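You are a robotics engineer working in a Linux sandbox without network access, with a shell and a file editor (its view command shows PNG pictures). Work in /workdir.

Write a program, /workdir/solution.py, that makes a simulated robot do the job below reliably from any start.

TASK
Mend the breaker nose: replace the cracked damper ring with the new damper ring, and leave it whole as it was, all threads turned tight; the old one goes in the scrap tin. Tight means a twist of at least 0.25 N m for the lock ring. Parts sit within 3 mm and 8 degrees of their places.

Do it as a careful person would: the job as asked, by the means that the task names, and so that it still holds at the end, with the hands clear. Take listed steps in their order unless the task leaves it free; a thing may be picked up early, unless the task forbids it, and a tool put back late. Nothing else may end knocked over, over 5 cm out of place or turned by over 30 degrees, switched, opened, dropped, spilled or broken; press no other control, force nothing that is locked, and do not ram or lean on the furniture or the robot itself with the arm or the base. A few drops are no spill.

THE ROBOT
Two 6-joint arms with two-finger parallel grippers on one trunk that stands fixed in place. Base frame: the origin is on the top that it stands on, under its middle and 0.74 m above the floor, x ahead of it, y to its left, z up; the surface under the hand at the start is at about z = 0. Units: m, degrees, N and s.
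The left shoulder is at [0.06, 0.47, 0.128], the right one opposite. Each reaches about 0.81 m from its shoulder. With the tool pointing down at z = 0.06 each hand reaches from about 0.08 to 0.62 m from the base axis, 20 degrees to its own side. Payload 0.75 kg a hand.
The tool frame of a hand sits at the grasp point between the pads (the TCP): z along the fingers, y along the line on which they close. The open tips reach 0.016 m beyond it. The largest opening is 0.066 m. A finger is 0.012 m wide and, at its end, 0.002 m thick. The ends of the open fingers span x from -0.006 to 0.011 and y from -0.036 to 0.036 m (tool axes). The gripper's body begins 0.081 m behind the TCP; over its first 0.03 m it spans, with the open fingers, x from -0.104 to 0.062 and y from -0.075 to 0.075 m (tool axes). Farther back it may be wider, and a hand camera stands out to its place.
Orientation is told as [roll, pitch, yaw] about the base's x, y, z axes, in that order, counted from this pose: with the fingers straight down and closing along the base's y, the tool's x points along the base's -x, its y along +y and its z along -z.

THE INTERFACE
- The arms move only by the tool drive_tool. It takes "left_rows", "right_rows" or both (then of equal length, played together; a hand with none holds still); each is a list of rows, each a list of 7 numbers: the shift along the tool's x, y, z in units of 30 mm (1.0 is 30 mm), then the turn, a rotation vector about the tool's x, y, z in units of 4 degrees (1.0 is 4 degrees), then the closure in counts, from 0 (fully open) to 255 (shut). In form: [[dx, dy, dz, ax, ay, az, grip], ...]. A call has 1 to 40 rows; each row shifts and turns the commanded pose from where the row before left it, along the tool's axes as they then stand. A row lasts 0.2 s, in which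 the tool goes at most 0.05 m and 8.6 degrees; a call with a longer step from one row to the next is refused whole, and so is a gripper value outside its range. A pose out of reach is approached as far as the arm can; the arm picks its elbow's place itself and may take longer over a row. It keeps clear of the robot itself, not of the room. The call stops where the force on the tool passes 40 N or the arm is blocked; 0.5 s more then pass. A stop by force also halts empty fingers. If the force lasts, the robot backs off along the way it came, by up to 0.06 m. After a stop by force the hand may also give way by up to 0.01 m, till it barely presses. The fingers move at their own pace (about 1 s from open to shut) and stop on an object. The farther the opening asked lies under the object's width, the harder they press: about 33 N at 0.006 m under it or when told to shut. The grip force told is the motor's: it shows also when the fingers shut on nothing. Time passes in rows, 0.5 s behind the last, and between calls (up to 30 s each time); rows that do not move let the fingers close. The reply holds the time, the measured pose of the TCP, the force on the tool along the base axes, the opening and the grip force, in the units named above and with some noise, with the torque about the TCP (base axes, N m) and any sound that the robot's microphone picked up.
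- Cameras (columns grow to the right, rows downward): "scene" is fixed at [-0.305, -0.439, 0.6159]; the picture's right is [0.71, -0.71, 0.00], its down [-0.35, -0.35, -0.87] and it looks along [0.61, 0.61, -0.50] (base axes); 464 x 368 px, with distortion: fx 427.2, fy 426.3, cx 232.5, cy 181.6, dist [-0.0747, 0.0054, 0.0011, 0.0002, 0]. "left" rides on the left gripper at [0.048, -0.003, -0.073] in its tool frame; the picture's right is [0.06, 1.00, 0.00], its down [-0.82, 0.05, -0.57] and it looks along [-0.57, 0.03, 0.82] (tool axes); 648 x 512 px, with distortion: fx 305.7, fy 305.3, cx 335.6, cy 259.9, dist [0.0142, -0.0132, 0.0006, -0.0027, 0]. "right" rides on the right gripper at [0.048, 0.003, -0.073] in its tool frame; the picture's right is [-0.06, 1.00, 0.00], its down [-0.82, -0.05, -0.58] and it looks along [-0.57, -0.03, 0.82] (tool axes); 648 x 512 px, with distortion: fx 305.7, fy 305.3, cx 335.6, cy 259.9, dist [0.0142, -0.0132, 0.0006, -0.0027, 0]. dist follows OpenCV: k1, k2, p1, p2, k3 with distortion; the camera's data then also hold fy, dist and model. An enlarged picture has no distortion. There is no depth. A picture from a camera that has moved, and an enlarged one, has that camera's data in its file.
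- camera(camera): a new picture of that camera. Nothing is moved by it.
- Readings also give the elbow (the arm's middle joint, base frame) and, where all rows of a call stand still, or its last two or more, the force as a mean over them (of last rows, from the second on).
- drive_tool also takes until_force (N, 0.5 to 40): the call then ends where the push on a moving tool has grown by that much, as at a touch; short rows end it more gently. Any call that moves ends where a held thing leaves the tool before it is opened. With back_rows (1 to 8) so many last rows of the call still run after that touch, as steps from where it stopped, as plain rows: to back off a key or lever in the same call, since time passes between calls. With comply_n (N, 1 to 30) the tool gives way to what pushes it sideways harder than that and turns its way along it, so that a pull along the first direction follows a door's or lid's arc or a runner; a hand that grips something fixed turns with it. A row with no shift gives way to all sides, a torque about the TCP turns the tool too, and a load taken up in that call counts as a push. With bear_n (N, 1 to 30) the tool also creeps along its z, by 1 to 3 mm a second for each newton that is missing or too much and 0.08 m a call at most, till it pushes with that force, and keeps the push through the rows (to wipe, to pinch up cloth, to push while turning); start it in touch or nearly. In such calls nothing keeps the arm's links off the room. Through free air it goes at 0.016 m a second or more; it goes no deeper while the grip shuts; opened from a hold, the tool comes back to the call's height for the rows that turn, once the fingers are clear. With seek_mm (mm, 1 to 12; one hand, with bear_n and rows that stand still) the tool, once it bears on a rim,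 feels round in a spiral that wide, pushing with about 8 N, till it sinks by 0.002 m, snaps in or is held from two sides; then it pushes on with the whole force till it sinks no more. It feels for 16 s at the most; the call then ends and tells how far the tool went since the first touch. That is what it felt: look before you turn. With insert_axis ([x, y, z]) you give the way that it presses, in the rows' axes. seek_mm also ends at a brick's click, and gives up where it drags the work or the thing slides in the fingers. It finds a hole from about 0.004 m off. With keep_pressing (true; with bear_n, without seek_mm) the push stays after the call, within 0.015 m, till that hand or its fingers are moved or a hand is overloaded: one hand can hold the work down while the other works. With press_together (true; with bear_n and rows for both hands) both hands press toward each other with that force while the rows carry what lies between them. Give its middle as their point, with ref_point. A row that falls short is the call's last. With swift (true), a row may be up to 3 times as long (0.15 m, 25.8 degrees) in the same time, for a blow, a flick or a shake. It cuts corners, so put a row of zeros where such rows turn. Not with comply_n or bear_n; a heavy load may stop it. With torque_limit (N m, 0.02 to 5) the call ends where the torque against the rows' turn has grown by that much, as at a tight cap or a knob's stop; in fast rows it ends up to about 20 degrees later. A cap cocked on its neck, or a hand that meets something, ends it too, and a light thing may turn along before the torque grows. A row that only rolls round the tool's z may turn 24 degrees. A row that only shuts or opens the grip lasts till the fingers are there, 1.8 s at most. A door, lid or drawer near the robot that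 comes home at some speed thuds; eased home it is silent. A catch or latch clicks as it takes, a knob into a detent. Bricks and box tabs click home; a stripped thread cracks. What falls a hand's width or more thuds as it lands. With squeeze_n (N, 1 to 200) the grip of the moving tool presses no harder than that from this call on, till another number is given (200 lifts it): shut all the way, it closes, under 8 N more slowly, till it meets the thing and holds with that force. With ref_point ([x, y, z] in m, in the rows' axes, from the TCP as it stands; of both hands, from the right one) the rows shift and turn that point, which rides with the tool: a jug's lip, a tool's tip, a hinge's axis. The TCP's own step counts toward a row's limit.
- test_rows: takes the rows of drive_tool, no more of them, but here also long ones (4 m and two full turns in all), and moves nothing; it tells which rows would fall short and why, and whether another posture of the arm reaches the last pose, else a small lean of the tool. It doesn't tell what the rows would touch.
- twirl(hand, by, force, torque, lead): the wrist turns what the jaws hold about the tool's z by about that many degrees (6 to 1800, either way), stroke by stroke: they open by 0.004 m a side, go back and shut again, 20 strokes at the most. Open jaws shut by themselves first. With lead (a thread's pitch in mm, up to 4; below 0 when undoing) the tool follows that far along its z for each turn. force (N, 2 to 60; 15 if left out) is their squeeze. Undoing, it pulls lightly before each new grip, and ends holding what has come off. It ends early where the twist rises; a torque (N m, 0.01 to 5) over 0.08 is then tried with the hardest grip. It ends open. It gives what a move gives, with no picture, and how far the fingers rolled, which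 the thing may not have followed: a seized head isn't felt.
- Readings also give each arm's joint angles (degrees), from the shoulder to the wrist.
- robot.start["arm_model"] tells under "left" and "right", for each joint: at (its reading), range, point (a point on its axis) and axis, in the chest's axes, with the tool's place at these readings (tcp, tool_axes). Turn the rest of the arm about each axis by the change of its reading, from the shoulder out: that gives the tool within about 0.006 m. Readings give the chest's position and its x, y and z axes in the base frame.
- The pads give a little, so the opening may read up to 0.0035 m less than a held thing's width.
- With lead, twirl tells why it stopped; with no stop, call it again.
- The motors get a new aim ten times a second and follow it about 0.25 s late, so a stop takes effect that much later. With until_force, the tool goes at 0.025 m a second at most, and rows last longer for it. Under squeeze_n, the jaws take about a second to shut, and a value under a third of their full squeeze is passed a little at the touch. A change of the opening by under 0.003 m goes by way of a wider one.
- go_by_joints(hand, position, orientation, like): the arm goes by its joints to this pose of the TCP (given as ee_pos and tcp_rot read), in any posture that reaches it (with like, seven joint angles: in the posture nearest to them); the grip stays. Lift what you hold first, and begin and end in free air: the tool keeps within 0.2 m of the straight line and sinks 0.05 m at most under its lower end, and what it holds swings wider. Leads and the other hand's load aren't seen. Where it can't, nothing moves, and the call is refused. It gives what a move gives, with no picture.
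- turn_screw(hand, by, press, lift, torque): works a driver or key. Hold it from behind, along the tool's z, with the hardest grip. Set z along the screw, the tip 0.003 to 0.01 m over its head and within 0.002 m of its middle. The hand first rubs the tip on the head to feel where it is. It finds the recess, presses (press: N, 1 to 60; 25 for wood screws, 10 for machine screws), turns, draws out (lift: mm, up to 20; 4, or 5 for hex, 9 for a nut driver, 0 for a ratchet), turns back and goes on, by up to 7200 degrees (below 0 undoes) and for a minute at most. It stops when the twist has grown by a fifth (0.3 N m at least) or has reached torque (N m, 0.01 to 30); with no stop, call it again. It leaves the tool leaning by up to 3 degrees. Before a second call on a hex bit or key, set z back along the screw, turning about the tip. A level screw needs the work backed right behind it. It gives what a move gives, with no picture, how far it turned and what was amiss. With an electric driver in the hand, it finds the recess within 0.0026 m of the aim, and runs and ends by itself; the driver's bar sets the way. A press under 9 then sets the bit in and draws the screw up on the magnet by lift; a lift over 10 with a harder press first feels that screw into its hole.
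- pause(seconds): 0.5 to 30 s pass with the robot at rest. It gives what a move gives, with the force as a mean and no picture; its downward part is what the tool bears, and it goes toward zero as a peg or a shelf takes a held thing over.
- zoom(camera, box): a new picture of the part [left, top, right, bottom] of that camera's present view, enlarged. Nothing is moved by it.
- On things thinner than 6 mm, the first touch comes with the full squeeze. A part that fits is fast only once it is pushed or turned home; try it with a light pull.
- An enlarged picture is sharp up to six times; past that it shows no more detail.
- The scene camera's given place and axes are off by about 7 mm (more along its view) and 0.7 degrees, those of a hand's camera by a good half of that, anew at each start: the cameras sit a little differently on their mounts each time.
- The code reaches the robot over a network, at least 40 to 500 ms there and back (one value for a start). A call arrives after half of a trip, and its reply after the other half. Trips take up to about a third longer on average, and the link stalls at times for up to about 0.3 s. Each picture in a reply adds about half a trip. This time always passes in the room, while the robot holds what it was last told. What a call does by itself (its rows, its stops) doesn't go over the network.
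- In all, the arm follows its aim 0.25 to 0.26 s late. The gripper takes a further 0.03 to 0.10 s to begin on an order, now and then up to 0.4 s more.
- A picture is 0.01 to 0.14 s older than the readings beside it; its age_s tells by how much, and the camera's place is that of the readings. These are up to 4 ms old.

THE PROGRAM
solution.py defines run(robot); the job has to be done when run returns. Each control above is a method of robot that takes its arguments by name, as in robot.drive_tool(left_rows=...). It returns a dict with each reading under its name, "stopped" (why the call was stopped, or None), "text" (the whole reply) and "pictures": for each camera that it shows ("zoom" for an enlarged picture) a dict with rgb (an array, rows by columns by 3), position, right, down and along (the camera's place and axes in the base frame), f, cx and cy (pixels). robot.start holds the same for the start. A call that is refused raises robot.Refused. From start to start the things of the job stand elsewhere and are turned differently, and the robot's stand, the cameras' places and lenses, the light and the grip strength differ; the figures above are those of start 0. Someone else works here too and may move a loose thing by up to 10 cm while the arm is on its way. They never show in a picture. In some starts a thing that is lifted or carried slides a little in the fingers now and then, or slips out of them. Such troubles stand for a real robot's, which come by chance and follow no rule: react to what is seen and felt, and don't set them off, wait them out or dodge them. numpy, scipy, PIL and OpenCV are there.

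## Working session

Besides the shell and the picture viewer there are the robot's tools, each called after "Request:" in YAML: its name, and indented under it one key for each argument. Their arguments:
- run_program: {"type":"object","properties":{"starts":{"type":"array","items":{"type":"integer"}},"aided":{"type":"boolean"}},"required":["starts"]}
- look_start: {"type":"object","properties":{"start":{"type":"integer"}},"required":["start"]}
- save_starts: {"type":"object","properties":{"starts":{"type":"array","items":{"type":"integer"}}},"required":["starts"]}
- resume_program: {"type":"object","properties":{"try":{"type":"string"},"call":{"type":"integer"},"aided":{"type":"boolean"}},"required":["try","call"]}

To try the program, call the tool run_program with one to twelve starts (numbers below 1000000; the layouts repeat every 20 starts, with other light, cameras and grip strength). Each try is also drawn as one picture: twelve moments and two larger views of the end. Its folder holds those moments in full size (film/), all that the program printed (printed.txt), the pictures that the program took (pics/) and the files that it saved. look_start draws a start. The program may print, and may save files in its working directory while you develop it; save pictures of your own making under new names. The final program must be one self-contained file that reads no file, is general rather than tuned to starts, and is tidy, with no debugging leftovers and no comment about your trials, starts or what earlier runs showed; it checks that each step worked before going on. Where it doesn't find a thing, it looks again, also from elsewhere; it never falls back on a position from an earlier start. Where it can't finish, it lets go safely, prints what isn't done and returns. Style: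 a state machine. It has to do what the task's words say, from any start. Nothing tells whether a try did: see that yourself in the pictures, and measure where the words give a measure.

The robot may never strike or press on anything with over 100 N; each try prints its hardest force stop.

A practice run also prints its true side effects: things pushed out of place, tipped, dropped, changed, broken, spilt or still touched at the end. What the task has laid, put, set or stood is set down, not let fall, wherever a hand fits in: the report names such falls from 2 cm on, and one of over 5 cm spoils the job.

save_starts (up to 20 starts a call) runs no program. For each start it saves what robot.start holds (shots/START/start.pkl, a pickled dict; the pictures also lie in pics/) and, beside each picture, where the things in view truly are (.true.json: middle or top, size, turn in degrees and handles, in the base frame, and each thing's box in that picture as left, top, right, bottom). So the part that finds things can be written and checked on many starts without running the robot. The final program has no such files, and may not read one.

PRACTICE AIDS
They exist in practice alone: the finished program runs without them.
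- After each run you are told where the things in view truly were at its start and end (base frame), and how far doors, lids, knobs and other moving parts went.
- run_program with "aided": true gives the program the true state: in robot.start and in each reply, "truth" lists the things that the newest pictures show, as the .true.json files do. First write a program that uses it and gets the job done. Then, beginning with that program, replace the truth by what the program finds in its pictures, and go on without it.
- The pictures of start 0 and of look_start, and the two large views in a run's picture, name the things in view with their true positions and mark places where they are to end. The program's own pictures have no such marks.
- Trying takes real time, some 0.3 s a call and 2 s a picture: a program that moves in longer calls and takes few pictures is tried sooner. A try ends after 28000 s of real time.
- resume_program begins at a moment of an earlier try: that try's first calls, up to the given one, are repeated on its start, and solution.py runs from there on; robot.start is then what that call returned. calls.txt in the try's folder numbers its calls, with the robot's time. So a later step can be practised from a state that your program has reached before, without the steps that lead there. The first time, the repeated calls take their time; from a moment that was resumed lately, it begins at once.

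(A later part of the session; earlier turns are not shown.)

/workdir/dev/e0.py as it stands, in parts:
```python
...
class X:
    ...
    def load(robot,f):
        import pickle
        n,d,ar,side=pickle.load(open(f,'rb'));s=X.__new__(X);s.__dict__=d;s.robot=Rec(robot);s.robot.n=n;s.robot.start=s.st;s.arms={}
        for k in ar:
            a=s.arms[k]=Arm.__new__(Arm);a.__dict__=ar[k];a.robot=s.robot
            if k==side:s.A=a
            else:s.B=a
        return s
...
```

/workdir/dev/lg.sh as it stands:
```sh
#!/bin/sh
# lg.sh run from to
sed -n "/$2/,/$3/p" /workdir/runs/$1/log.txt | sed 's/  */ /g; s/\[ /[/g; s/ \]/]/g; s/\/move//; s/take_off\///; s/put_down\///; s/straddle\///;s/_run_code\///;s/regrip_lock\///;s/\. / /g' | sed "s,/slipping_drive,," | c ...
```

Request:
run_program:
  starts: [156,158,159,160]
  aided: true

```text
start 156: the program ran to its end; ended at 2160 s after 664 calls; force stops 0; side effects: none; picture: runs/030_start156/film.png
truly, at the start (base frame, m): new damper ring middle [0.295, 0.205, 0.007], turned -72.0 degrees; grip sleeve middle [0.285, 0.04, 0.105], turned -90.0 degrees; lock ring middle [0.285, 0.04, 0.127], turned -90.0 degrees; dust cap middle [0.285, 0.04, 0.145], turned -90.0 degrees; cracked damper ring middle [0.285, 0.04, 0.073], turned -90.0 degrees; scrap tin top [0.233, -0.143, 0.004], turned -64.0 degrees; breaker leaflet middle [0.491, 0.0, 0.133], turned -87.0 degrees; scrap tin middle [0.233, -0.143, 0.018], turned -64.0 degrees
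truly, at the end (base frame, m): new damper ring middle [0.285, 0.04, 0.073], turned -125.0 degrees; thrust collar middle [0.359, 0.24, 0.021], turned -58.0 degrees; grip sleeve middle [0.133, 0.143, 0.026], turned -169.0 degrees; lock ring middle [0.145, 0.089, 0.006], turned -11.0 degrees; dust cap middle [0.219, 0.134, 0.017], turned 115.0 degrees; cracked damper ring middle [0.233, -0.143, 0.011], turned -4.0 degrees; scrap tin top [0.233, -0.143, 0.004], turned -64.0 degrees; demolition breaker middle [0.539, -0.374, 0.04], turned -90.0 degrees; scrap tin middle [0.233, -0.143, 0.018], turned -64.0 degrees; breaker leaflet middle [0.51, -0.006, 0.133], turned -91.0 degrees
calls 664 t 2160 real 2119 ['40 MODE side', '123 lock Trouble: the left arm was stopped: out of reach', '125 lock Trouble: the left arm was stopped: out of reach', '168 lock Trouble: the lock ring was not seen', '212 lock Trouble: the lock ring was not seen', '436 collar Trouble: no hand gets at the thrust collar', '464 collar Trouble: no hand gets at the thrust collar']

start 158: the program ran to its end; ended at 760 s after 228 calls; force stops 0; side effects: none; picture: runs/030_start158/film.png
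truly, at the start (base frame, m): new damper ring middle [0.114, -0.018, 0.007], turned 36.0 degrees; grip sleeve middle [0.235, -0.01, 0.105], turned -90.0 degrees; lock ring middle [0.235, -0.01, 0.127], turned -90.0 degrees; dust cap middle [0.235, -0.01, 0.145], turned -90.0 degrees; cracked damper ring middle [0.235, -0.01, 0.073], turned -90.0 degrees; scrap tin top [0.174, -0.243, 0.004], turned -123.0 degrees; scrap tin middle [0.174, -0.243, 0.018], turned -123.0 degrees; breaker leaflet middle [0.481, 0.039, 0.133], turned -85.0 degrees; demolition breaker middle [0.489, -0.424, 0.04], turned -90.0 degrees
truly, at the end (base frame, m): new damper ring middle [0.114, -0.018, 0.007], turned 36.0 degrees; thrust collar middle [0.134, -0.102, 0.005], turned -81.0 degrees; grip sleeve middle [0.336, -0.187, 0.026], turned -133.0 degrees; lock ring middle [0.296, -0.147, 0.019], turned 74.0 degrees; dust cap middle [0.212, -0.122, 0.017], turned -104.0 degrees; cracked damper ring middle [0.235, -0.01, 0.073], turned -90.0 degrees; scrap tin top [0.174, -0.243, 0.004], turned -123.0 degrees; demolition breaker middle [0.489, -0.424, 0.04], turned -90.0 degrees; scrap tin middle [0.174, -0.243, 0.018], turned -123.0 degrees; breaker leaflet middle [0.481, 0.039, 0.133], turned -85.0 degrees
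calls 228 t 760 real 1136 ['37 MODE side', '157 lock Trouble: the lock ring was not seen', '216 collar Trouble: there is no free place for the thrust collar', '216 collar Trouble: there is no free place for the thrust collar']

start 159: the program ran to its end; ended at 2890 s after 769 calls; force stops 0; side effects: none; picture: runs/030_start159/film.png
truly, at the start (base frame, m): new damper ring middle [0.212, -0.129, 0.007], turned -162.0 degrees; grip sleeve middle [0.235, -0.01, 0.105], turned -90.0 degrees; lock ring middle [0.235, -0.01, 0.127], turned -90.0 degrees; dust cap middle [0.235, -0.01, 0.145], turned -90.0 degrees; cracked damper ring middle [0.235, -0.01, 0.073], turned -90.0 degrees; scrap tin top [0.192, -0.255, 0.004], turned -91.0 degrees; demolition breaker middle [0.489, -0.424, 0.04], turned -90.0 degrees; scrap tin middle [0.192, -0.255, 0.018], turned -91.0 degrees; breaker leaflet middle [0.432, 0.112, 0.133], turned -88.0 degrees
truly, at the end (base frame, m): new damper ring middle [0.235, -0.01, 0.073], turned 141.0 degrees; thrust collar middle [0.235, -0.01, 0.085], turned -89.0 degrees; grip sleeve middle [0.235, -0.01, 0.105], turned 130.0 degrees; lock ring middle [0.146, -0.111, 0.019], turned -102.0 degrees; dust cap middle [0.362, -0.166, 0.011], turned -47.0 degrees; cracked damper ring middle [0.19, -0.254, 0.011], turned -159.0 degrees; scrap tin top [0.192, -0.255, 0.004], turned -91.0 degrees; demolition breaker middle [0.489, -0.424, 0.04], turned -90.0 degrees; breaker leaflet middle [0.436, 0.116, 0.133], turned -87.0 degrees; scrap tin middle [0.192, -0.255, 0.018], turned -91.0 degrees
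calls 769 t 2890 real 3114 ['37 MODE flip', '124 lock Trouble: the right arm was stopped: out of reach', '290 lock Trouble: no hand gets at the lock ring', '335 lock Trouble: the lock ring was not seen', '380 lock Trouble: the lock ring was not seen', '419 lock Trouble: no hand gets at the lock ring']

start 160: the program ran to its end; ended at 1252 s after 602 calls; force stops 0; side effects: none; picture: runs/030_start160/film.png
truly, at the start (base frame, m): new damper ring middle [0.289, 0.136, 0.007], turned 169.0 degrees; grip sleeve middle [0.285, 0.04, 0.105], turned -90.0 degrees; lock ring middle [0.285, 0.04, 0.127], turned -90.0 degrees; dust cap middle [0.285, 0.04, 0.145], turned -90.0 degrees; cracked damper ring middle [0.285, 0.04, 0.073], turned -90.0 degrees; scrap tin top [0.175, -0.059, 0.004], turned -86.0 degrees; breaker leaflet middle [0.532, 0.169, 0.133], turned -88.0 degrees; demolition breaker middle [0.539, -0.374, 0.04], turned -90.0 degrees; scrap tin middle [0.175, -0.059, 0.018], turned -86.0 degrees
truly, at the end (base frame, m): new damper ring middle [0.285, 0.04, 0.073], turned 14.0 degrees; thrust collar middle [0.285, 0.04, 0.084], turned -98.0 degrees; grip sleeve middle [0.285, 0.04, 0.105], turned -105.0 degrees; lock ring middle [0.285, 0.04, 0.127], turned 109.0 degrees; dust cap middle [0.285, 0.04, 0.145], turned -85.0 degrees; cracked damper ring middle [0.172, -0.061, 0.011], turned -25.0 degrees; scrap tin top [0.175, -0.059, 0.004], turned -86.0 degrees; breaker leaflet middle [0.532, 0.169, 0.133], turned -88.0 degrees; demolition breaker middle [0.539, -0.374, 0.04], turned -90.0 degrees
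calls 602 t 1252 real 1024 ['39 MODE flip', '137 lock Trouble: the left arm was stopped: out of reach', '139 lock Trouble: the left arm was stopped: out of reach', "375 lock Trouble: the lock ring's thread has not taken", '540 cap Trouble: the dust cap does not snap on']
```

```bash
cd /workdir; for s in 156 159; do grep -B2 "T leaf" runs/030_start$s/log.txt | sed -n 4,16p | tr -s ' ' | cut -c1-150; done; grep -B2 "T leaf" runs/02[023]_start*/log.txt | grep -B1 "T leaf" | grep -E "log.txt-[0-9]+ " | tr -s ' ' | cut -c6-150 | head -8;  N=32 W=150 dev/lg.sh 030_start159 'TURN_OVER lock' 'zzz'; cd dev; python3 - <<'E'
from lab import *
for rn,ns in [('030_start156',(122,123,125)),('030_start159',(123,124)),('030_start160',(136,137,139))]:
    run,L=load('/workdir/runs/'+rn)
    for n in ns:
        e=L[n];s='left' if 'left_rows' in e[2] else 'right';print(rn,n,e[3][s+'_joint angles'],[l[:200] for l in e[3]['text'].split('\n') if 'as far' in l])
print(L[0][3]['arm_model']['left']['range'])
E
```

```text
--
== 319 TURN_OVER collar t 1133 real 1210
320 l _run_code/turn_over/move 10 [ 68.9 192.8 45.4] [-34.4 -23. ] j6 42 w 56.4 g 0 [11. -2. -0.] -0.12 
 T leaf [219. -39. 0.] tilt 0 yaw -90.0
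321 l straddle/settle/move 4 [ 69.2 193.5 44.2] [-34.2 -22.6] j6 42 w 56.4 g 0 [ 4. -2. 1.] -0.16 
322 l straddle/glide/move 8 [ 69.7 193.6 1. ] [-34.4 -22.4] j6 39 w 56.4 g 0 [ 3. -2. -3.] -0.06 
 T leaf [224. -46. 0.] tilt 0 yaw -91.0
--
51 r _run_code/turn_over/move 26 [ 127.4 -159.5 27.5] [ 36.7 -17.4] j6 122 w 32.8 g 34 [-1. -2. -2.] -0.14 
 T cap [ 128. -159. 8.] tilt 90 yaw -114.0
 T leaf [194. 126. 0.] tilt 0 yaw -89.0
--
56 r let/let_go/grip 2 [ 129.1 -157.8 13.9] [ 36.8 -16.9] j6 123 w 47.7 g 0 [-0. -1. -2.] 0.14 
57 r _run_code/turn_over/move 16 [ 128.6 -153.8 15.4] [-0.1 -0. ] j6 70 w 47.7 g 0 [7. 8. 0.] -0.05 
 T leaf [200. 124. 0.] tilt 0 yaw -87.0
58 r straddle/settle/move 10 [ 125.2 -154.1 16. ] [-37.3 16.7] j6 45 w 47.7 g 0 [-10. -6. -2.] -0.25 
 T leaf [201. 126. 0.] tilt 0 yaw -87.0
== 109 TURN_OVER lock t 265 real 245
110 r turn_over 10 [-89.5 -104.5 49.9] [-39.5 8.5] j6 48 w 51.7 g 0 [3 7 0.] 0.02 
111 r settle 4 [-91.6 -106.5 50.5] [-39.9 8.] j6 49 w 51.7 g 0 [-5 -6 0.] -0.19 
112 r glide 9 [-91.2 -108 4.9] [-39.6 8.] j6 43 w 51.7 g 0 [-5 -8 -1.] -0.26 
113 r settle 4 [-91.6 -107.7 4.1] [-39.5 8.1] j6 43 w 51.7 g 0 [2 3 0.] 0.22 
114 r settle 4 [-91.5 -106.9 4.4] [-39.6 8.5] j6 43 w 51.7 g 0 [-2 -1 -0.] -0.22 
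115 r settle 4 [-91.5 -105.8 4.] [-39.4 8.8] j6 43 w 51.7 g 0 [-2 -2 -1.] -0.2 
116 r settle 4 [-90.9 -107.5 3.2] [-39.3 8.3] j6 43 w 51.7 g 0 [-4 -4 -2.] -0.19 
117 r settle 4 [-92.1 -106.2 4.7] [-39.6 8.6] j6 43 w 51.7 g 0 [-1 2 0.] -0.11 
118 r turn_over/pinch/grip 2 [-91.8 -106.1 4.6] [-39.6 8.6] j6 43 w 36.8 g 33 [2 3 0.] 0.17 
119 r turn_over 25 [-89.7 -105.4 23.2] [39.8 -8.1] j6 135 w 36.8 g 34 [-2 7 -0.] 0.11 
 T lock [-90 -104 -1.] tilt 90 yaw -102.0
120 r turn_over/settle 4 [-87.9 -110.1 17.9] [39.4 -8.4] j6 135 w 36.8 g 33 [2 -8 0.] 0.12 
 T lock [-88 -108 -7.] tilt 90 yaw -102.0
121 r turn_over/settle 4 [-90.3 -107.7 19.1] [39.7 -7.8] j6 136 w 36.8 g 33 [0 -6 -0.] 0.07 
 T lock [-90 -106 -5.] tilt 90 yaw -102.0
122 r press/glide 5 [-89.8 -107.8 16.8] [39.9 -8.3] j6 136 w 36.8 g 33 [3 -8 1.] 0.36 
 T lock [-90 -106 -8.] tilt 90 yaw -102.0
123 r let/let_go/grip 2 [-89.8 -107.7 16.9] [39.8 -8.3] j6 136 w 51.7 g 0 [2 -5 1.] 0.1 
 T lock [-89 -101 -7.] tilt 90 yaw -102.0
124 r turn_over 16 [-88.5 -106.3 17.5] [40 -8.1] j6 96 w 52.1 g 0 [2 -6 2.] -0.06 
Trouble: the right arm was stopped: out of reach
!! lock Trouble: the right arm was stopped: out of reach
== 124 RECOVER lock t 294 real 262
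125 r let/let_go/grip 2 [-88.3 -106.2 17.5] [40 -8.] j6 96 w 51.7 g 0 [1 -5 2.] 0.12 
126 r recover/glide 20 [-90.2 -105.5 175.5] [39.4 -8.2] j6 76 w 51.7 g 0 [1 0 -1.] 0.08 
== 126 CHOOSE lock t 300 real 265
== 126 TAKE_OFF sleeve t 300 real 265
127 r take_hold/travel 16 [-2.1 2.1 171.5] [-1.1 -0.8] j6 -0 w 65.8 g 0 [-5 -14 -6.] -0.02 
128 look
 jig 0.98 204 [-0.2 0.1 -0.1]
129 r glide 7 [-0.7 1.4 125.6] [-0.8 -1.] j6 -0 w 65.8 g 0 [-2 -8 -4.] 0.02 
030_start156 122 [76.9, -0.1, 0.0, 149.7, 2.4, -15.5, -1.4] []
030_start156 123 [76.6, -7.2, 0.0, 141.1, 14.6, -0.6, -14.1] ["left hand out of reach, approached as far as the arm can: row 7 (row 7: the arm can't take that pose from this posture; short by 0.009 m and 0.0 degrees)"]
030_start156 125 [76.6, -7.2, 0.0, 140.8, 16.3, -0.5, -15.6] ["left hand out of reach, approached as far as the arm can: row 1 (row 1: the arm can't take that pose from this posture; short by 0.021 m and 2.0 degrees)"]
030_start159 123 [101.2, 24.6, 0.0, 109.7, -48.0, 71.3, 135.9] []
030_start159 124 [101.1, 24.6, 0.0, 109.7, -48.4, 71.3, 96.2] ["right hand out of reach, approached as far as the arm can: row 3 (row 3: the arm would meet the robot's body; short by 0.0 m and 6.0 degrees)"]
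030_start160 136 [78.0, 7.8, 0.0, 142.5, 0.6, -13.6, -2.0] []
030_start160 137 [78.3, 6.4, 0.0, 138.3, 10.8, -0.8, -12.2] ["left hand out of reach, approached as far as the arm can: row 2 (row 2: the arm can't take that pose from this posture; short by 0.007 m and 7.0 degrees)"]
030_start160 139 [77.9, 3.3, 0.0, 137.0, -32.7, 2.5, 31.6] ["left hand out of reach, approached as far as the arm can: row 13 (row 13: the arm can't take that pose from this posture; short by 0.007 m and 1.0 degrees)"]
[[-175.0, 175.0], [-104.0, 70.0], [0.0, 0.0], [2.0, 178.0], [-175.0, 175.0], [-105.0, 126.0], [-175.0, 175.0]]
```

```bash
cd /workdir; wc -l src/*; cat src/00_head.py src/60_arm.py
```

```text
   19 src/00_head.py
   60 src/10_geometry.py
  172 src/20_edges.py
   34 src/30_fingers.py
   48 src/35_table.py
  103 src/40_jig.py
   25 src/45_tin.py
  167 src/50_parts.py
  274 src/60_arm.py
  180 src/70_bench.py
  599 src/80_job.py
 1681 total
"""Mends the breaker nose: swaps its cracked damper ring for the new one.

Lengths are in metres and angles in radians. Poses are 4 x 4 matrices in the base frame.
"""
from collections import namedtuple
from enum import Enum
from functools import cache
from itertools import product

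import cv2
import numpy as np
from scipy.spatial.transform import Rotation

MM = 1e-3
DEG = np.pi / 180


class Trouble(Exception):
    """A step did not work."""
# ---------------------------------------------------------------- the arms

JOINTS = [0, 1, 3, 4, 5, 6]
SHOULDER, ROLL = 1, 5
ALL_JOINTS, BUT_SHOULDER = np.ones(6), np.arange(6) != SHOULDER
LOWEST = np.array([-30, -17, 26, -60, -60, -169]) * DEG
HIGHEST = np.array([120, 67, 170, 60, 122, 169]) * DEG
ELBOW_IN = np.array([0, 7, 0, 0, 0, 0]) * DEG
STICKING = np.array([0.15, 1.05, 0.38, 0.25, 0.28, 0.35]) * DEG
SAG = np.array([0, -0.35, 0, 0.3, 0, 0]) * DEG
MOST_LAG = np.array([5 * MM, 5 * MM, 12 * MM, 1.5 * DEG, 1.5 * DEG, 5 * DEG])
WIDEST = 66 * MM
TIP = 16 * MM


def hand_at(position, yaw, lean=0.0):
    """The tool's pose with the fingertips at that place, pointing down but for a lean about their middle."""
    upright = pose(TIP * UP, FINGERS_DOWN)
    step = np.array([0, 0, 2 * MM * abs(lean), 0, lean, 0])
    return level(position, yaw) @ nudged(upright, step, np.array([-3.2 * MM, 0, 0]))


def senses(turns):
    return np.clip(turns / (0.1 * DEG), -1, 1)


class Chain:
    """An arm's kinematics, as its motors know them."""

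    def __init__(self, start, side):
        model = start["arm_model"][side]
        chest = np.array(start["chest position"])
        self.home = np.radians(model["at"])[JOINTS]
        self.points = np.array(model["point"])[JOINTS] + chest
        self.axes = [axis / norm(axis) for axis in np.array(model["axis"])[JOINTS]]
        axes = Rotation.from_matrix(np.array(model["tool_axes"]).T).as_matrix()
        self.tool = pose(model["tcp"] + chest, axes)

    def forward(self, joints):
        """The tool's pose and Jacobian."""
        link, axes, points = np.eye(4), [], []
        for axis, point, angle in zip(self.axes, self.points, joints - self.home):
            axes.append(link[:3, :3] @ axis)
            points.append(carried(link, point))
            rotation = turn(axis * angle)
            link = link @ pose(point - rotation @ point, rotation)
        tool = link @ self.tool
        return tool, np.c_[np.cross(axes, tool[:3, 3] - points), axes].T

    def solve(self, goal, joints, moving=ALL_JOINTS):
        """The joints, from these on, that bring the tool nearest to the goal."""
        weight = np.array([1, 1, 1, 0.05, 0.05, 0.05])
        for _ in range(15):
            tool, slope = self.forward(joints)
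            slope = slope * moving * weight[:, None]
            miss = gap(goal, tool) * weight
            step = np.linalg.solve(slope.T @ slope + 1e-7 * np.eye(6), slope.T @ miss)
            joints = joints + step / max(1, abs(step).max() / 0.4)
            if abs(step).max() < 1e-5:
                break
        return joints


class Arm:
    """One arm, moved by the true pose of its tool, which it learns from sightings of the jig.

    The bias holds what the six joints truly have beyond their readings, a shift of the whole arm
    and a shift of the fingers off the wrist's axis.
    """

    def __init__(self, robot, side):
        self.robot, self.side = robot, side
        self.chain = Chain(robot.start, side)
        self.inward = -np.sign(self.chain.points[SHOULDER][1])
        view = View(robot.start["pictures"][side])
        fit = fit_fingers(view, self.chain.tool, robot.start[side + "_grip_width"])
        self.told_mount = inverse(self.chain.tool) @ view.camera
        self.mount, self.mount_count = inverse(fit.frame) @ view.camera, fit.count
        self.forget()
        self.lag, self.sticking = np.zeros(6), STICKING
        self.closure, self.snapped = 0.0, False
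        self.read(robot.start)
        self.aim = self.joints

    # What the arm knows

    def forget(self):
        self.bias = np.zeros(11)
        self.doubt = np.diag([*np.array([4, 1, 1, 3, 3, 4]) * DEG, *np.array([40, 40, 2, 1.5, 1.5]) * MM]) ** 2
        self.sighted_at = None

    def read(self, reply):
        side = self.side
        rotation = Rotation.from_euler("xyz", reply[side + "_tcp_rot"], degrees=True).as_matrix()
        told = pose(reply[side + "_ee_pos"], rotation @ FINGERS_DOWN)
        rounded = np.radians(reply[side + "_joint angles"])[JOINTS]
        self.joints = self.chain.solve(told, rounded, BUT_SHOULDER)
        self.opening = reply[side + "_grip_width"]
        self.squeeze = reply[side + "_gripper_force"]
        self.twist = reply[side + "_wrist_torque"][2]
        self.snapped |= "snap" in reply["text"]
        self.reply = reply

    def tool_at(self, joints, bias=None):
        bias = self.bias if bias is None else bias
        return pose(bias[6:9]) @ self.chain.forward(joints + bias[:6])[0] @ pose([*bias[9:], 0])

    @property
    def tool(self):
        return self.tool_at(self.joints)

    @property
    def tips(self):
        return carried(self.tool, TIP * UP)

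    @property
    def yaw(self):
        return bearing(-self.tool[:, 0])

    @property
    def shoulder(self):
        return (self.chain.points[SHOULDER] + self.bias[6:9]) * [1, 1, 0]

    def distance(self, position):
        return norm((position - self.shoulder)[..., :2], axis=-1)

    def post(self, swing, distance, height, roll=0):
        """A pose at that distance from the shoulder; swing and roll are in degrees, inward."""
        way = turn(self.inward * swing * DEG * UP)[:, 0]
        return hand_at(self.shoulder + distance * way + height * UP, self.inward * (swing + roll) * DEG)

    def outward(self, position):
        return bearing(position - self.shoulder)

    def joints_for(self, tool, near=None, moving=ALL_JOINTS):
        """The readings at which the tool truly has that pose."""
        if near is None:
            outward = self.outward(tool[:3, 3])
            roll = wrapped(outward - bearing(-tool[:, 0]))
            near = np.array([self.inward * outward, 0.3, 1.3, 0, 1.5, self.inward * roll])
        goal = pose(-self.bias[6:9]) @ tool @ pose([*-self.bias[9:], 0])
        return wrapped(self.chain.solve(goal, near + self.bias[:6], moving) - self.bias[:6])

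    def reaches(self, tool, margin=0):
        joints = self.joints_for(tool)
        return (norm(gap(tool, self.tool_at(joints))) < 1e-4
                and (joints > LOWEST + margin).all() and (joints < HIGHEST).all())

    def within_reach(self, tool):
        """That pose, eased as little as the arm needs: near by moved out, far off leant and drawn in."""
        tips = carried(tool, TIP * UP)
        out = turn(self.outward(tips) * UP)[:, 0]
        for step in range(16):
            for shift, lean in [(step, 0), (min(6 - step, 0), min(step, 6))]:
                eased = nudged(tool, np.r_[out * shift * 15 * MM, np.cross(out, UP) * lean * 3 * DEG], tips)
                if self.reaches(eased, ELBOW_IN):
                    return eased
        raise Trouble(f"the {self.side} arm does not reach that far")

    def look(self, find_mount=False):
        """A new picture of the hand's camera, with the camera's true pose."""
        view = View(self.robot.camera(camera=self.side)["pictures"][self.side])
        self.joints = self.chain.solve(view.camera @ inverse(self.told_mount), self.joints)
        if find_mount:
            view.camera = self.tool @ self.told_mount
            fit = fit_fingers(view, self.tool, self.opening)
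            if fit.count > self.mount_count:
                self.mount, self.mount_count = inverse(fit.frame) @ view.camera, fit.count
        view.camera = self.tool @ self.mount
        cover_fingers(view, self.tool, self.opening)
        return view

    def learn(self, view, fit, jig):
        """Corrects the bias by a sighting of the jig (a Kalman step)."""
        if self.sighted_at is not None:
            moved = min(1.0, 0.1 + norm(self.joints - self.sighted_at))
            self.doubt[:6, :6] += moved * np.diag(np.array([0.1, 0.1, 0.1, 0.3, 0.3, 0.2]) * DEG) ** 2
        self.sighted_at = self.joints
        seen = self.mount @ inverse(view.camera) @ fit.frame
        noise = 4 * inverse(fit.information + np.eye(6))
        noise += np.diag([0.1 * MM] * 3 + [0.03 * DEG] * 3) ** 2

        def miss_at(bias):
            return gap(inverse(jig) @ self.tool_at(self.joints, bias) @ seen, np.eye(4))

        bias = self.bias
        for _ in range(3):
            miss, slope = slopes(miss_at, bias)
            gain = self.doubt @ slope.T @ inverse(slope @ self.doubt @ slope.T + noise)
            bias = self.bias - gain @ (miss + slope @ (self.bias - bias))
        self.bias, self.doubt = bias, self.doubt - gain @ slope @ self.doubt
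        view.camera = self.tool @ self.mount

    # What the arm does

    def roll_rows(self, angle, swing):
        """Rows that turn the hand about its own axis, anticlockwise from above."""
        count = int(np.ceil(abs(angle) / swing + 1e-9))
        self.aim = self.aim - self.inward * angle * np.eye(6)[ROLL]
        return [[0, 0, 0, 0, 0, float(-angle / count / (4 * DEG)), self.closure]] * count

    def rows_to(self, joints, stride=35 * MM):
        """Rows that take the command along a straight line to the pose of these joints."""
        roll = self.inward * (self.aim - joints)[ROLL]
        rows = self.roll_rows(roll, 22 * DEG) if abs(roll) > 45 * DEG else []
        here, there = (self.chain.forward(end)[0] for end in (self.aim, joints))
        way = gap(there, here)
        count = int(np.ceil(max(1, norm(way[:3]) / stride, norm(way[3:]) / (7 * DEG))))
        for between in np.linspace(self.aim, joints, count + 1)[1:]:
            there = pose(here[:3, 3] + way[:3] / count, self.chain.forward(between)[0][:3, :3])
            step = gap(inverse(here) @ there, np.eye(4)) / ([30 * MM] * 3 + [4 * DEG] * 3)
            rows.append([*step.tolist(), self.closure])
            here = there
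        self.aim = joints
        return rows

    def still(self, count):
        return [[0.0] * 6 + [self.closure]] * count

    def drive(self, rows, **options):
        """Plays the rows, and tells whether they ran to their end."""
        for first in range(0, len(rows), 40):
            options[self.side + "_rows"] = rows[first:first + 40]
            self.read(self.robot.drive_tool(**options))
            if self.reply["stopped"] or "as far as the arm can" in self.reply["text"]:
                self.aim, self.lag = self.joints, np.zeros(6)
                return False
        return True

    def move(self, *tools, stride=35 * MM, halt=1):
        """Goes through the poses. Each joint is led by its friction and eased at the end."""
        rows, joints = [], self.joints
        for tool in tools:
            before, joints = joints, self.joints_for(tool)
            command = joints + SAG + np.linalg.solve(self.chain.forward(joints)[1], self.lag)
            rows += self.rows_to(command + self.sticking * senses(joints - before), stride) + self.still(halt)
        if not self.drive(rows + self.still(2 - halt) + self.rows_to(command)):
            raise Trouble(f"the {self.side} arm was stopped: {self.reply['stopped'] or 'out of reach'}")

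    def glide(self, tool, stride=4 * MM):
        """Goes there slowly, along a straight line."""
        start, way = self.tool, gap(tool, self.tool)
        count = int(np.ceil(max(1, norm(way[:3]) / stride)))
        self.move(*(nudged(start, way * (step + 1) / count) for step in range(count)), halt=0)

    def settle(self, tool, sideways, upright, tries=10):
        """Trims the pose in free air, sparing the shoulder, which sticks most."""
        for attempt in range(tries + 1):
            miss = gap(tool, self.tool)
            there = norm(miss[:2]) < sideways and abs(miss[2]) < upright and norm(miss[3:5]) < 1.3 * DEG
            if there or attempt == tries:
                return there
            joints = self.joints_for(tool, self.joints, BUT_SHOULDER)
            if norm(gap(tool, self.tool_at(joints))[3:]) > 0.7 * DEG:
                joints = self.joints_for(tool)
            sense = senses(joints - self.joints)
            self.move(self.tool_at(joints), stride=10 * MM)
            short = (joints - self.joints) * sense
            self.sticking = np.clip(self.sticking + 0.3 * short, 0.3 * STICKING, 1.6 * STICKING)
            self.lag = np.clip(self.lag + 0.2 * gap(self.tool_at(joints), self.tool), -MOST_LAG, MOST_LAG)

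    def roll(self, angle, swing, **options):
        """Rolls the hand, and tells how far it turned."""
        before = self.joints[ROLL]
        self.drive(self.roll_rows(angle, swing), **options)
        return self.inward * (before - self.joints[ROLL])

    def spread(self, opening):
        """Sets the opening for the moves to come."""
        self.closure = float(np.interp(opening / MM, [0, 6, 18.8, 35, 50, 66], [255, 230, 180, 120, 60, 0]))

    def grip(self, opening):
        self.spread(opening)
        self.drive(self.still(2))
```

```bash
cd /workdir; cat src/70_bench.py
```

```text
# ---------------------------------------------------------------- what stands on the bench

WHOLE = [NEW, COLLAR, SLEEVE, LOCK, CAP]
PLATE_HALF = np.array([56, 62]) * MM
MAST_DRUMS = np.array([(52, 0, 58), (40, 58, 104)]) * MM
HOVER = 45 * MM
UPRIGHT, ANY_LEAN = [0.0], np.array([0, 15, -15, 28, -28, 45, -45]) * DEG
Grasp = namedtuple("Grasp", "tool lean room")


def open_for(part):
    return min(2 * part.radius + 14 * MM, WIDEST)


@cache
def underside(opening):
    """Points on the hand's fingers, rail, camera, bracket and wrist, in the tool's frame."""
    def slab(back, front, half, rise):
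        return np.array([(x, y, 16 - rise) for x in np.linspace(back, front, int(front - back) // 8 + 2)
                         for y in np.linspace(-half, half, int(half) // 4 + 2)]) * MM

    half = opening / 2 / MM
    return np.vstack([slab(-3, 9, half + 2, 0), slab(-9, 14, half + 9, 15), slab(-14, 19, half + 16, 31),
                      slab(-27, 29, half + 28, 60), slab(-24, 24, 78, 90), slab(30, 66, 12, 86),
                      slab(-36, 36, 46, 100), slab(-104, -36, 25, 112), slab(-117, -104, 25, 126),
                      slab(-38, 38, 38, 160), slab(-42, 42, 42, 195)])


class Bench:
    """What is known of the jig, the tin, the parts and the free table round them."""

    def __init__(self):
        self.jig = self.tin = self.mast = None
        self.stack = [OLD, COLLAR, SLEEVE, LOCK, CAP]
        self.loose = {}  # the poses of the parts that lie about
        self.tried = []  # the hand's poses that have not got hold of a loose part
        self.wood = np.zeros(TABLE.shape[:2], bool)
        self.known = np.zeros_like(self.wood)
        self.from_tall = None

    @property
    def nose(self):
        return self.jig[:3, 3]

    @property
    def drums(self):
        return [(part.radius + MM, part.seat, part.seat + part.height) for part in self.stack]

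    @property
    def scrapped(self):
        return OLD in self.loose and self.in_tin(self.place_of(OLD))

    def place_of(self, part):
        return middle(part, self.loose[part])

    def in_tin(self, position):
        return outside_box(position, self.tin, TIN_HALF) < -15 * MM

    def from_mast(self, points):
        """How far points lie from the axis of the robot's mast, which leans back."""
        x, y, z = np.moveaxis(points - self.mast, -1, 0)
        return np.hypot(np.maximum(x + 0.15 * np.maximum(z - 75 * MM, 0), 0), y)

    def cover_nose(self, view):
        for radius, foot, top in [*JIG_DRUMS, *self.drums]:
            if view.shows(view.pixels(drum(radius, foot, top), self.jig)).any():
                view.cover(drum(radius + MM, foot, top), self.jig)

    def chart(self, view):
        """Charts the bare table that the picture shows. Whatever is unknown and big is taken to be tall."""
        self.cover_nose(view)
        tints, shown = from_above(view, 0)
        eye = view.camera[:3, 3]
        self.wood |= blurred(wooden(tints) & shown & around(eye, 1.4 * eye[2]), 3 * MM) > 0.7
        self.known |= (self.wood | around(self.mast, 60 * MM)
                       | (outside_box(TABLE, self.jig, PLATE_HALF) < 15 * MM)
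                       | (outside_box(TABLE, self.tin, TIN_HALF) < 15 * MM))
        unknown = depth_in(~self.known)
        self.from_tall = depth_in(unknown < 32 * MM) - np.maximum(unknown, 32 * MM)

    def find(self, view, part, near=None):
        """Looks for a loose part in the picture, and notes its pose if it shows."""
        self.chart(view)
        region, expected = self.from_tall > 0, np.zeros_like(self.wood)
        if near is not None:
            region, expected = region & around(near, 0.14), around(near, 7 * MM)
        for floor, within in [(0.0, ~self.in_tin(TABLE)), (TIN_FLOOR, self.in_tin(TABLE))]:
            frame = find_part(view, part, region & within, floor, expected)
            if frame is not None:
                self.loose[part] = frame
                return True
        return False

    def spot_tin(self, views, region=True, least=0.72):
        """Looks for the tin in the pictures, and notes its pose if it shows that clearly."""
        for view in views:
            self.cover_nose(view)
        trials = [find_tin(view, region & ~around(self.nose, 0.1)) for view in views]
        tin, clearness = max(trials, key=lambda trial: trial[1])
        if clearness > least:
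            self.tin = tin
        return clearness > least

    def vacant(self, view, part, place):
        """Whether bare table, or the tin's floor, still shows round the place. If not, that is charted."""
        self.cover_nose(view)
        tints, shown = from_above(view, place[2])
        if self.in_tin(place):
            strange = (tints[..., RED] + tints[..., YELLOW] > -0.12) & self.in_tin(TABLE)
        else:
            strange = ~wooden(tints) & around(place, part.radius + 15 * MM)
        strange = blurred(shown & strange, 3 * MM) > 0.7
        if strange.sum() > 40:
            self.wood &= ~strange
        return strange.sum() <= 40

    def clearance(self, arm, tool, part):
        """How far the hand at that pose, and its forearm, keep from all things but that part."""
        points, wrist = carried(tool, underside(open_for(part))), carried(tool, -0.2 * UP)
        z, forearm = points[:, 2], np.linspace(wrist, arm.shoulder + wrist * UP, 25)
        posts = [(self.nose, radius, top) for radius, _, top in [*JIG_DRUMS, *self.drums]]
        posts += [(self.mast, radius, top) for radius, _, top in MAST_DRUMS]
        posts += [(self.place_of(other), other.radius, 2 * self.place_of(other)[2])
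                  for other in self.loose if other != part]
        gaps = [np.maximum(norm((points - place)[:, :2], axis=1) - radius, z - top)
                for place, radius, top in posts]
        gaps += [np.maximum(outside_box(points, self.jig, PLATE_HALF), z - 12 * MM),
                 np.maximum(abs(outside_box(points, self.tin, TIN_HALF - MM)) - 2 * MM, z - TIN_RIM),
                 at_cells(self.from_tall, points) + 0.4 * z, self.from_mast(points) - 22 * MM,
                 self.from_mast(forearm) - 69 * MM, norm(forearm - self.nose - SPINDLE_TOP * UP, axis=1) - 48 * MM]
        return np.hstack(gaps).min()

    def best_grasp(self, arm, part, frame, leans=UPRIGHT, liked_yaw=None, sway=0.0):
        """The hand's pose at a part that lies so, with the first lean that keeps clear of other things.

        The hand is also free to sway that far to both sides. The lean told is that against the part.
        """
        outward = arm.outward(frame[:3, 3])
        liked_yaw = outward if liked_yaw is None else liked_yaw
        best = Grasp(None, 0, -1)
        for lean in leans:
            trials = []
            for yaw in [liked_yaw, *(outward + np.arange(-150, 151, 10) * DEG)]:
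                top = topped(part, frame, -hand_at(0 * UP, yaw, lean)[:3, 2])
                ahead, aside, up = turn(-yaw * UP) @ top[:3, 2]
                against = lean - np.arctan2(ahead, up)
                if abs(aside) < 0.1 and abs(against) < 52 * DEG:
                    tools = [hand_at(carried(top, part.pinch * UP), yaw, lean + more)
                             for more in sorted({0, sway, -sway}, key=abs)]
                    room = min(self.clearance(arm, tool, part) for tool in tools)
                    trials.append((min(room, 20 * MM) - 2 * MM * abs(wrapped(yaw - liked_yaw)), room, against, tools))
            for _, room, against, tools in sorted(trials, key=lambda trial: -trial[0]):
                if room > best.room and all(self.allows(arm, tool) for tool in tools):
                    best = Grasp(tools[0], against, room)
                    break
            if best.room > (8 if lean else 2) * MM:
                break
        return best

    def allows(self, arm, tool):
        """Whether the arm can come down to that pose, and has not tried much the same in vain."""
        ways = [gap(tool, other) for other in self.tried]
        return (all(norm(way[:3]) > 10 * MM or norm(way[3:]) > 14 * DEG for way in ways)
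                and arm.reaches(tool) and arm.reaches(raised(tool, HOVER)))

    def free_spot(self, part, hands, sway):
        """A place on the bare table, near the nose, that these hands (arm and lean) get at."""
        room = [depth_in(self.wood) - part.radius - 4 * MM, outside_box(TABLE, self.tin, TIN_HALF) - 37 * MM,
                self.from_tall - 47 * MM, self.from_mast(TABLE) - 122 * MM]
        room += [norm((TABLE - self.place_of(other))[..., :2], axis=2) - part.radius - other.radius - 24 * MM
                 for other in self.loose]
        cost = norm((TABLE - self.nose)[..., :2], axis=2)
        for arm in {arm for arm, _ in hands}:
            cost += 0.8 * np.maximum(abs(arm.distance(TABLE) - 0.39), 0.05)
        for spare in (18 * MM, 6 * MM):
            for place in peaks((np.min(room, 0) > spare) / cost, 60, 12 * MM):
                grasps = (self.best_grasp(arm, part, pose(place), [lean], sway=sway) for arm, lean in hands)
                if all(grasp.room > spare for grasp in grasps):
                    return place
        raise Trouble(f"there is no free place for the {part.name}")
```

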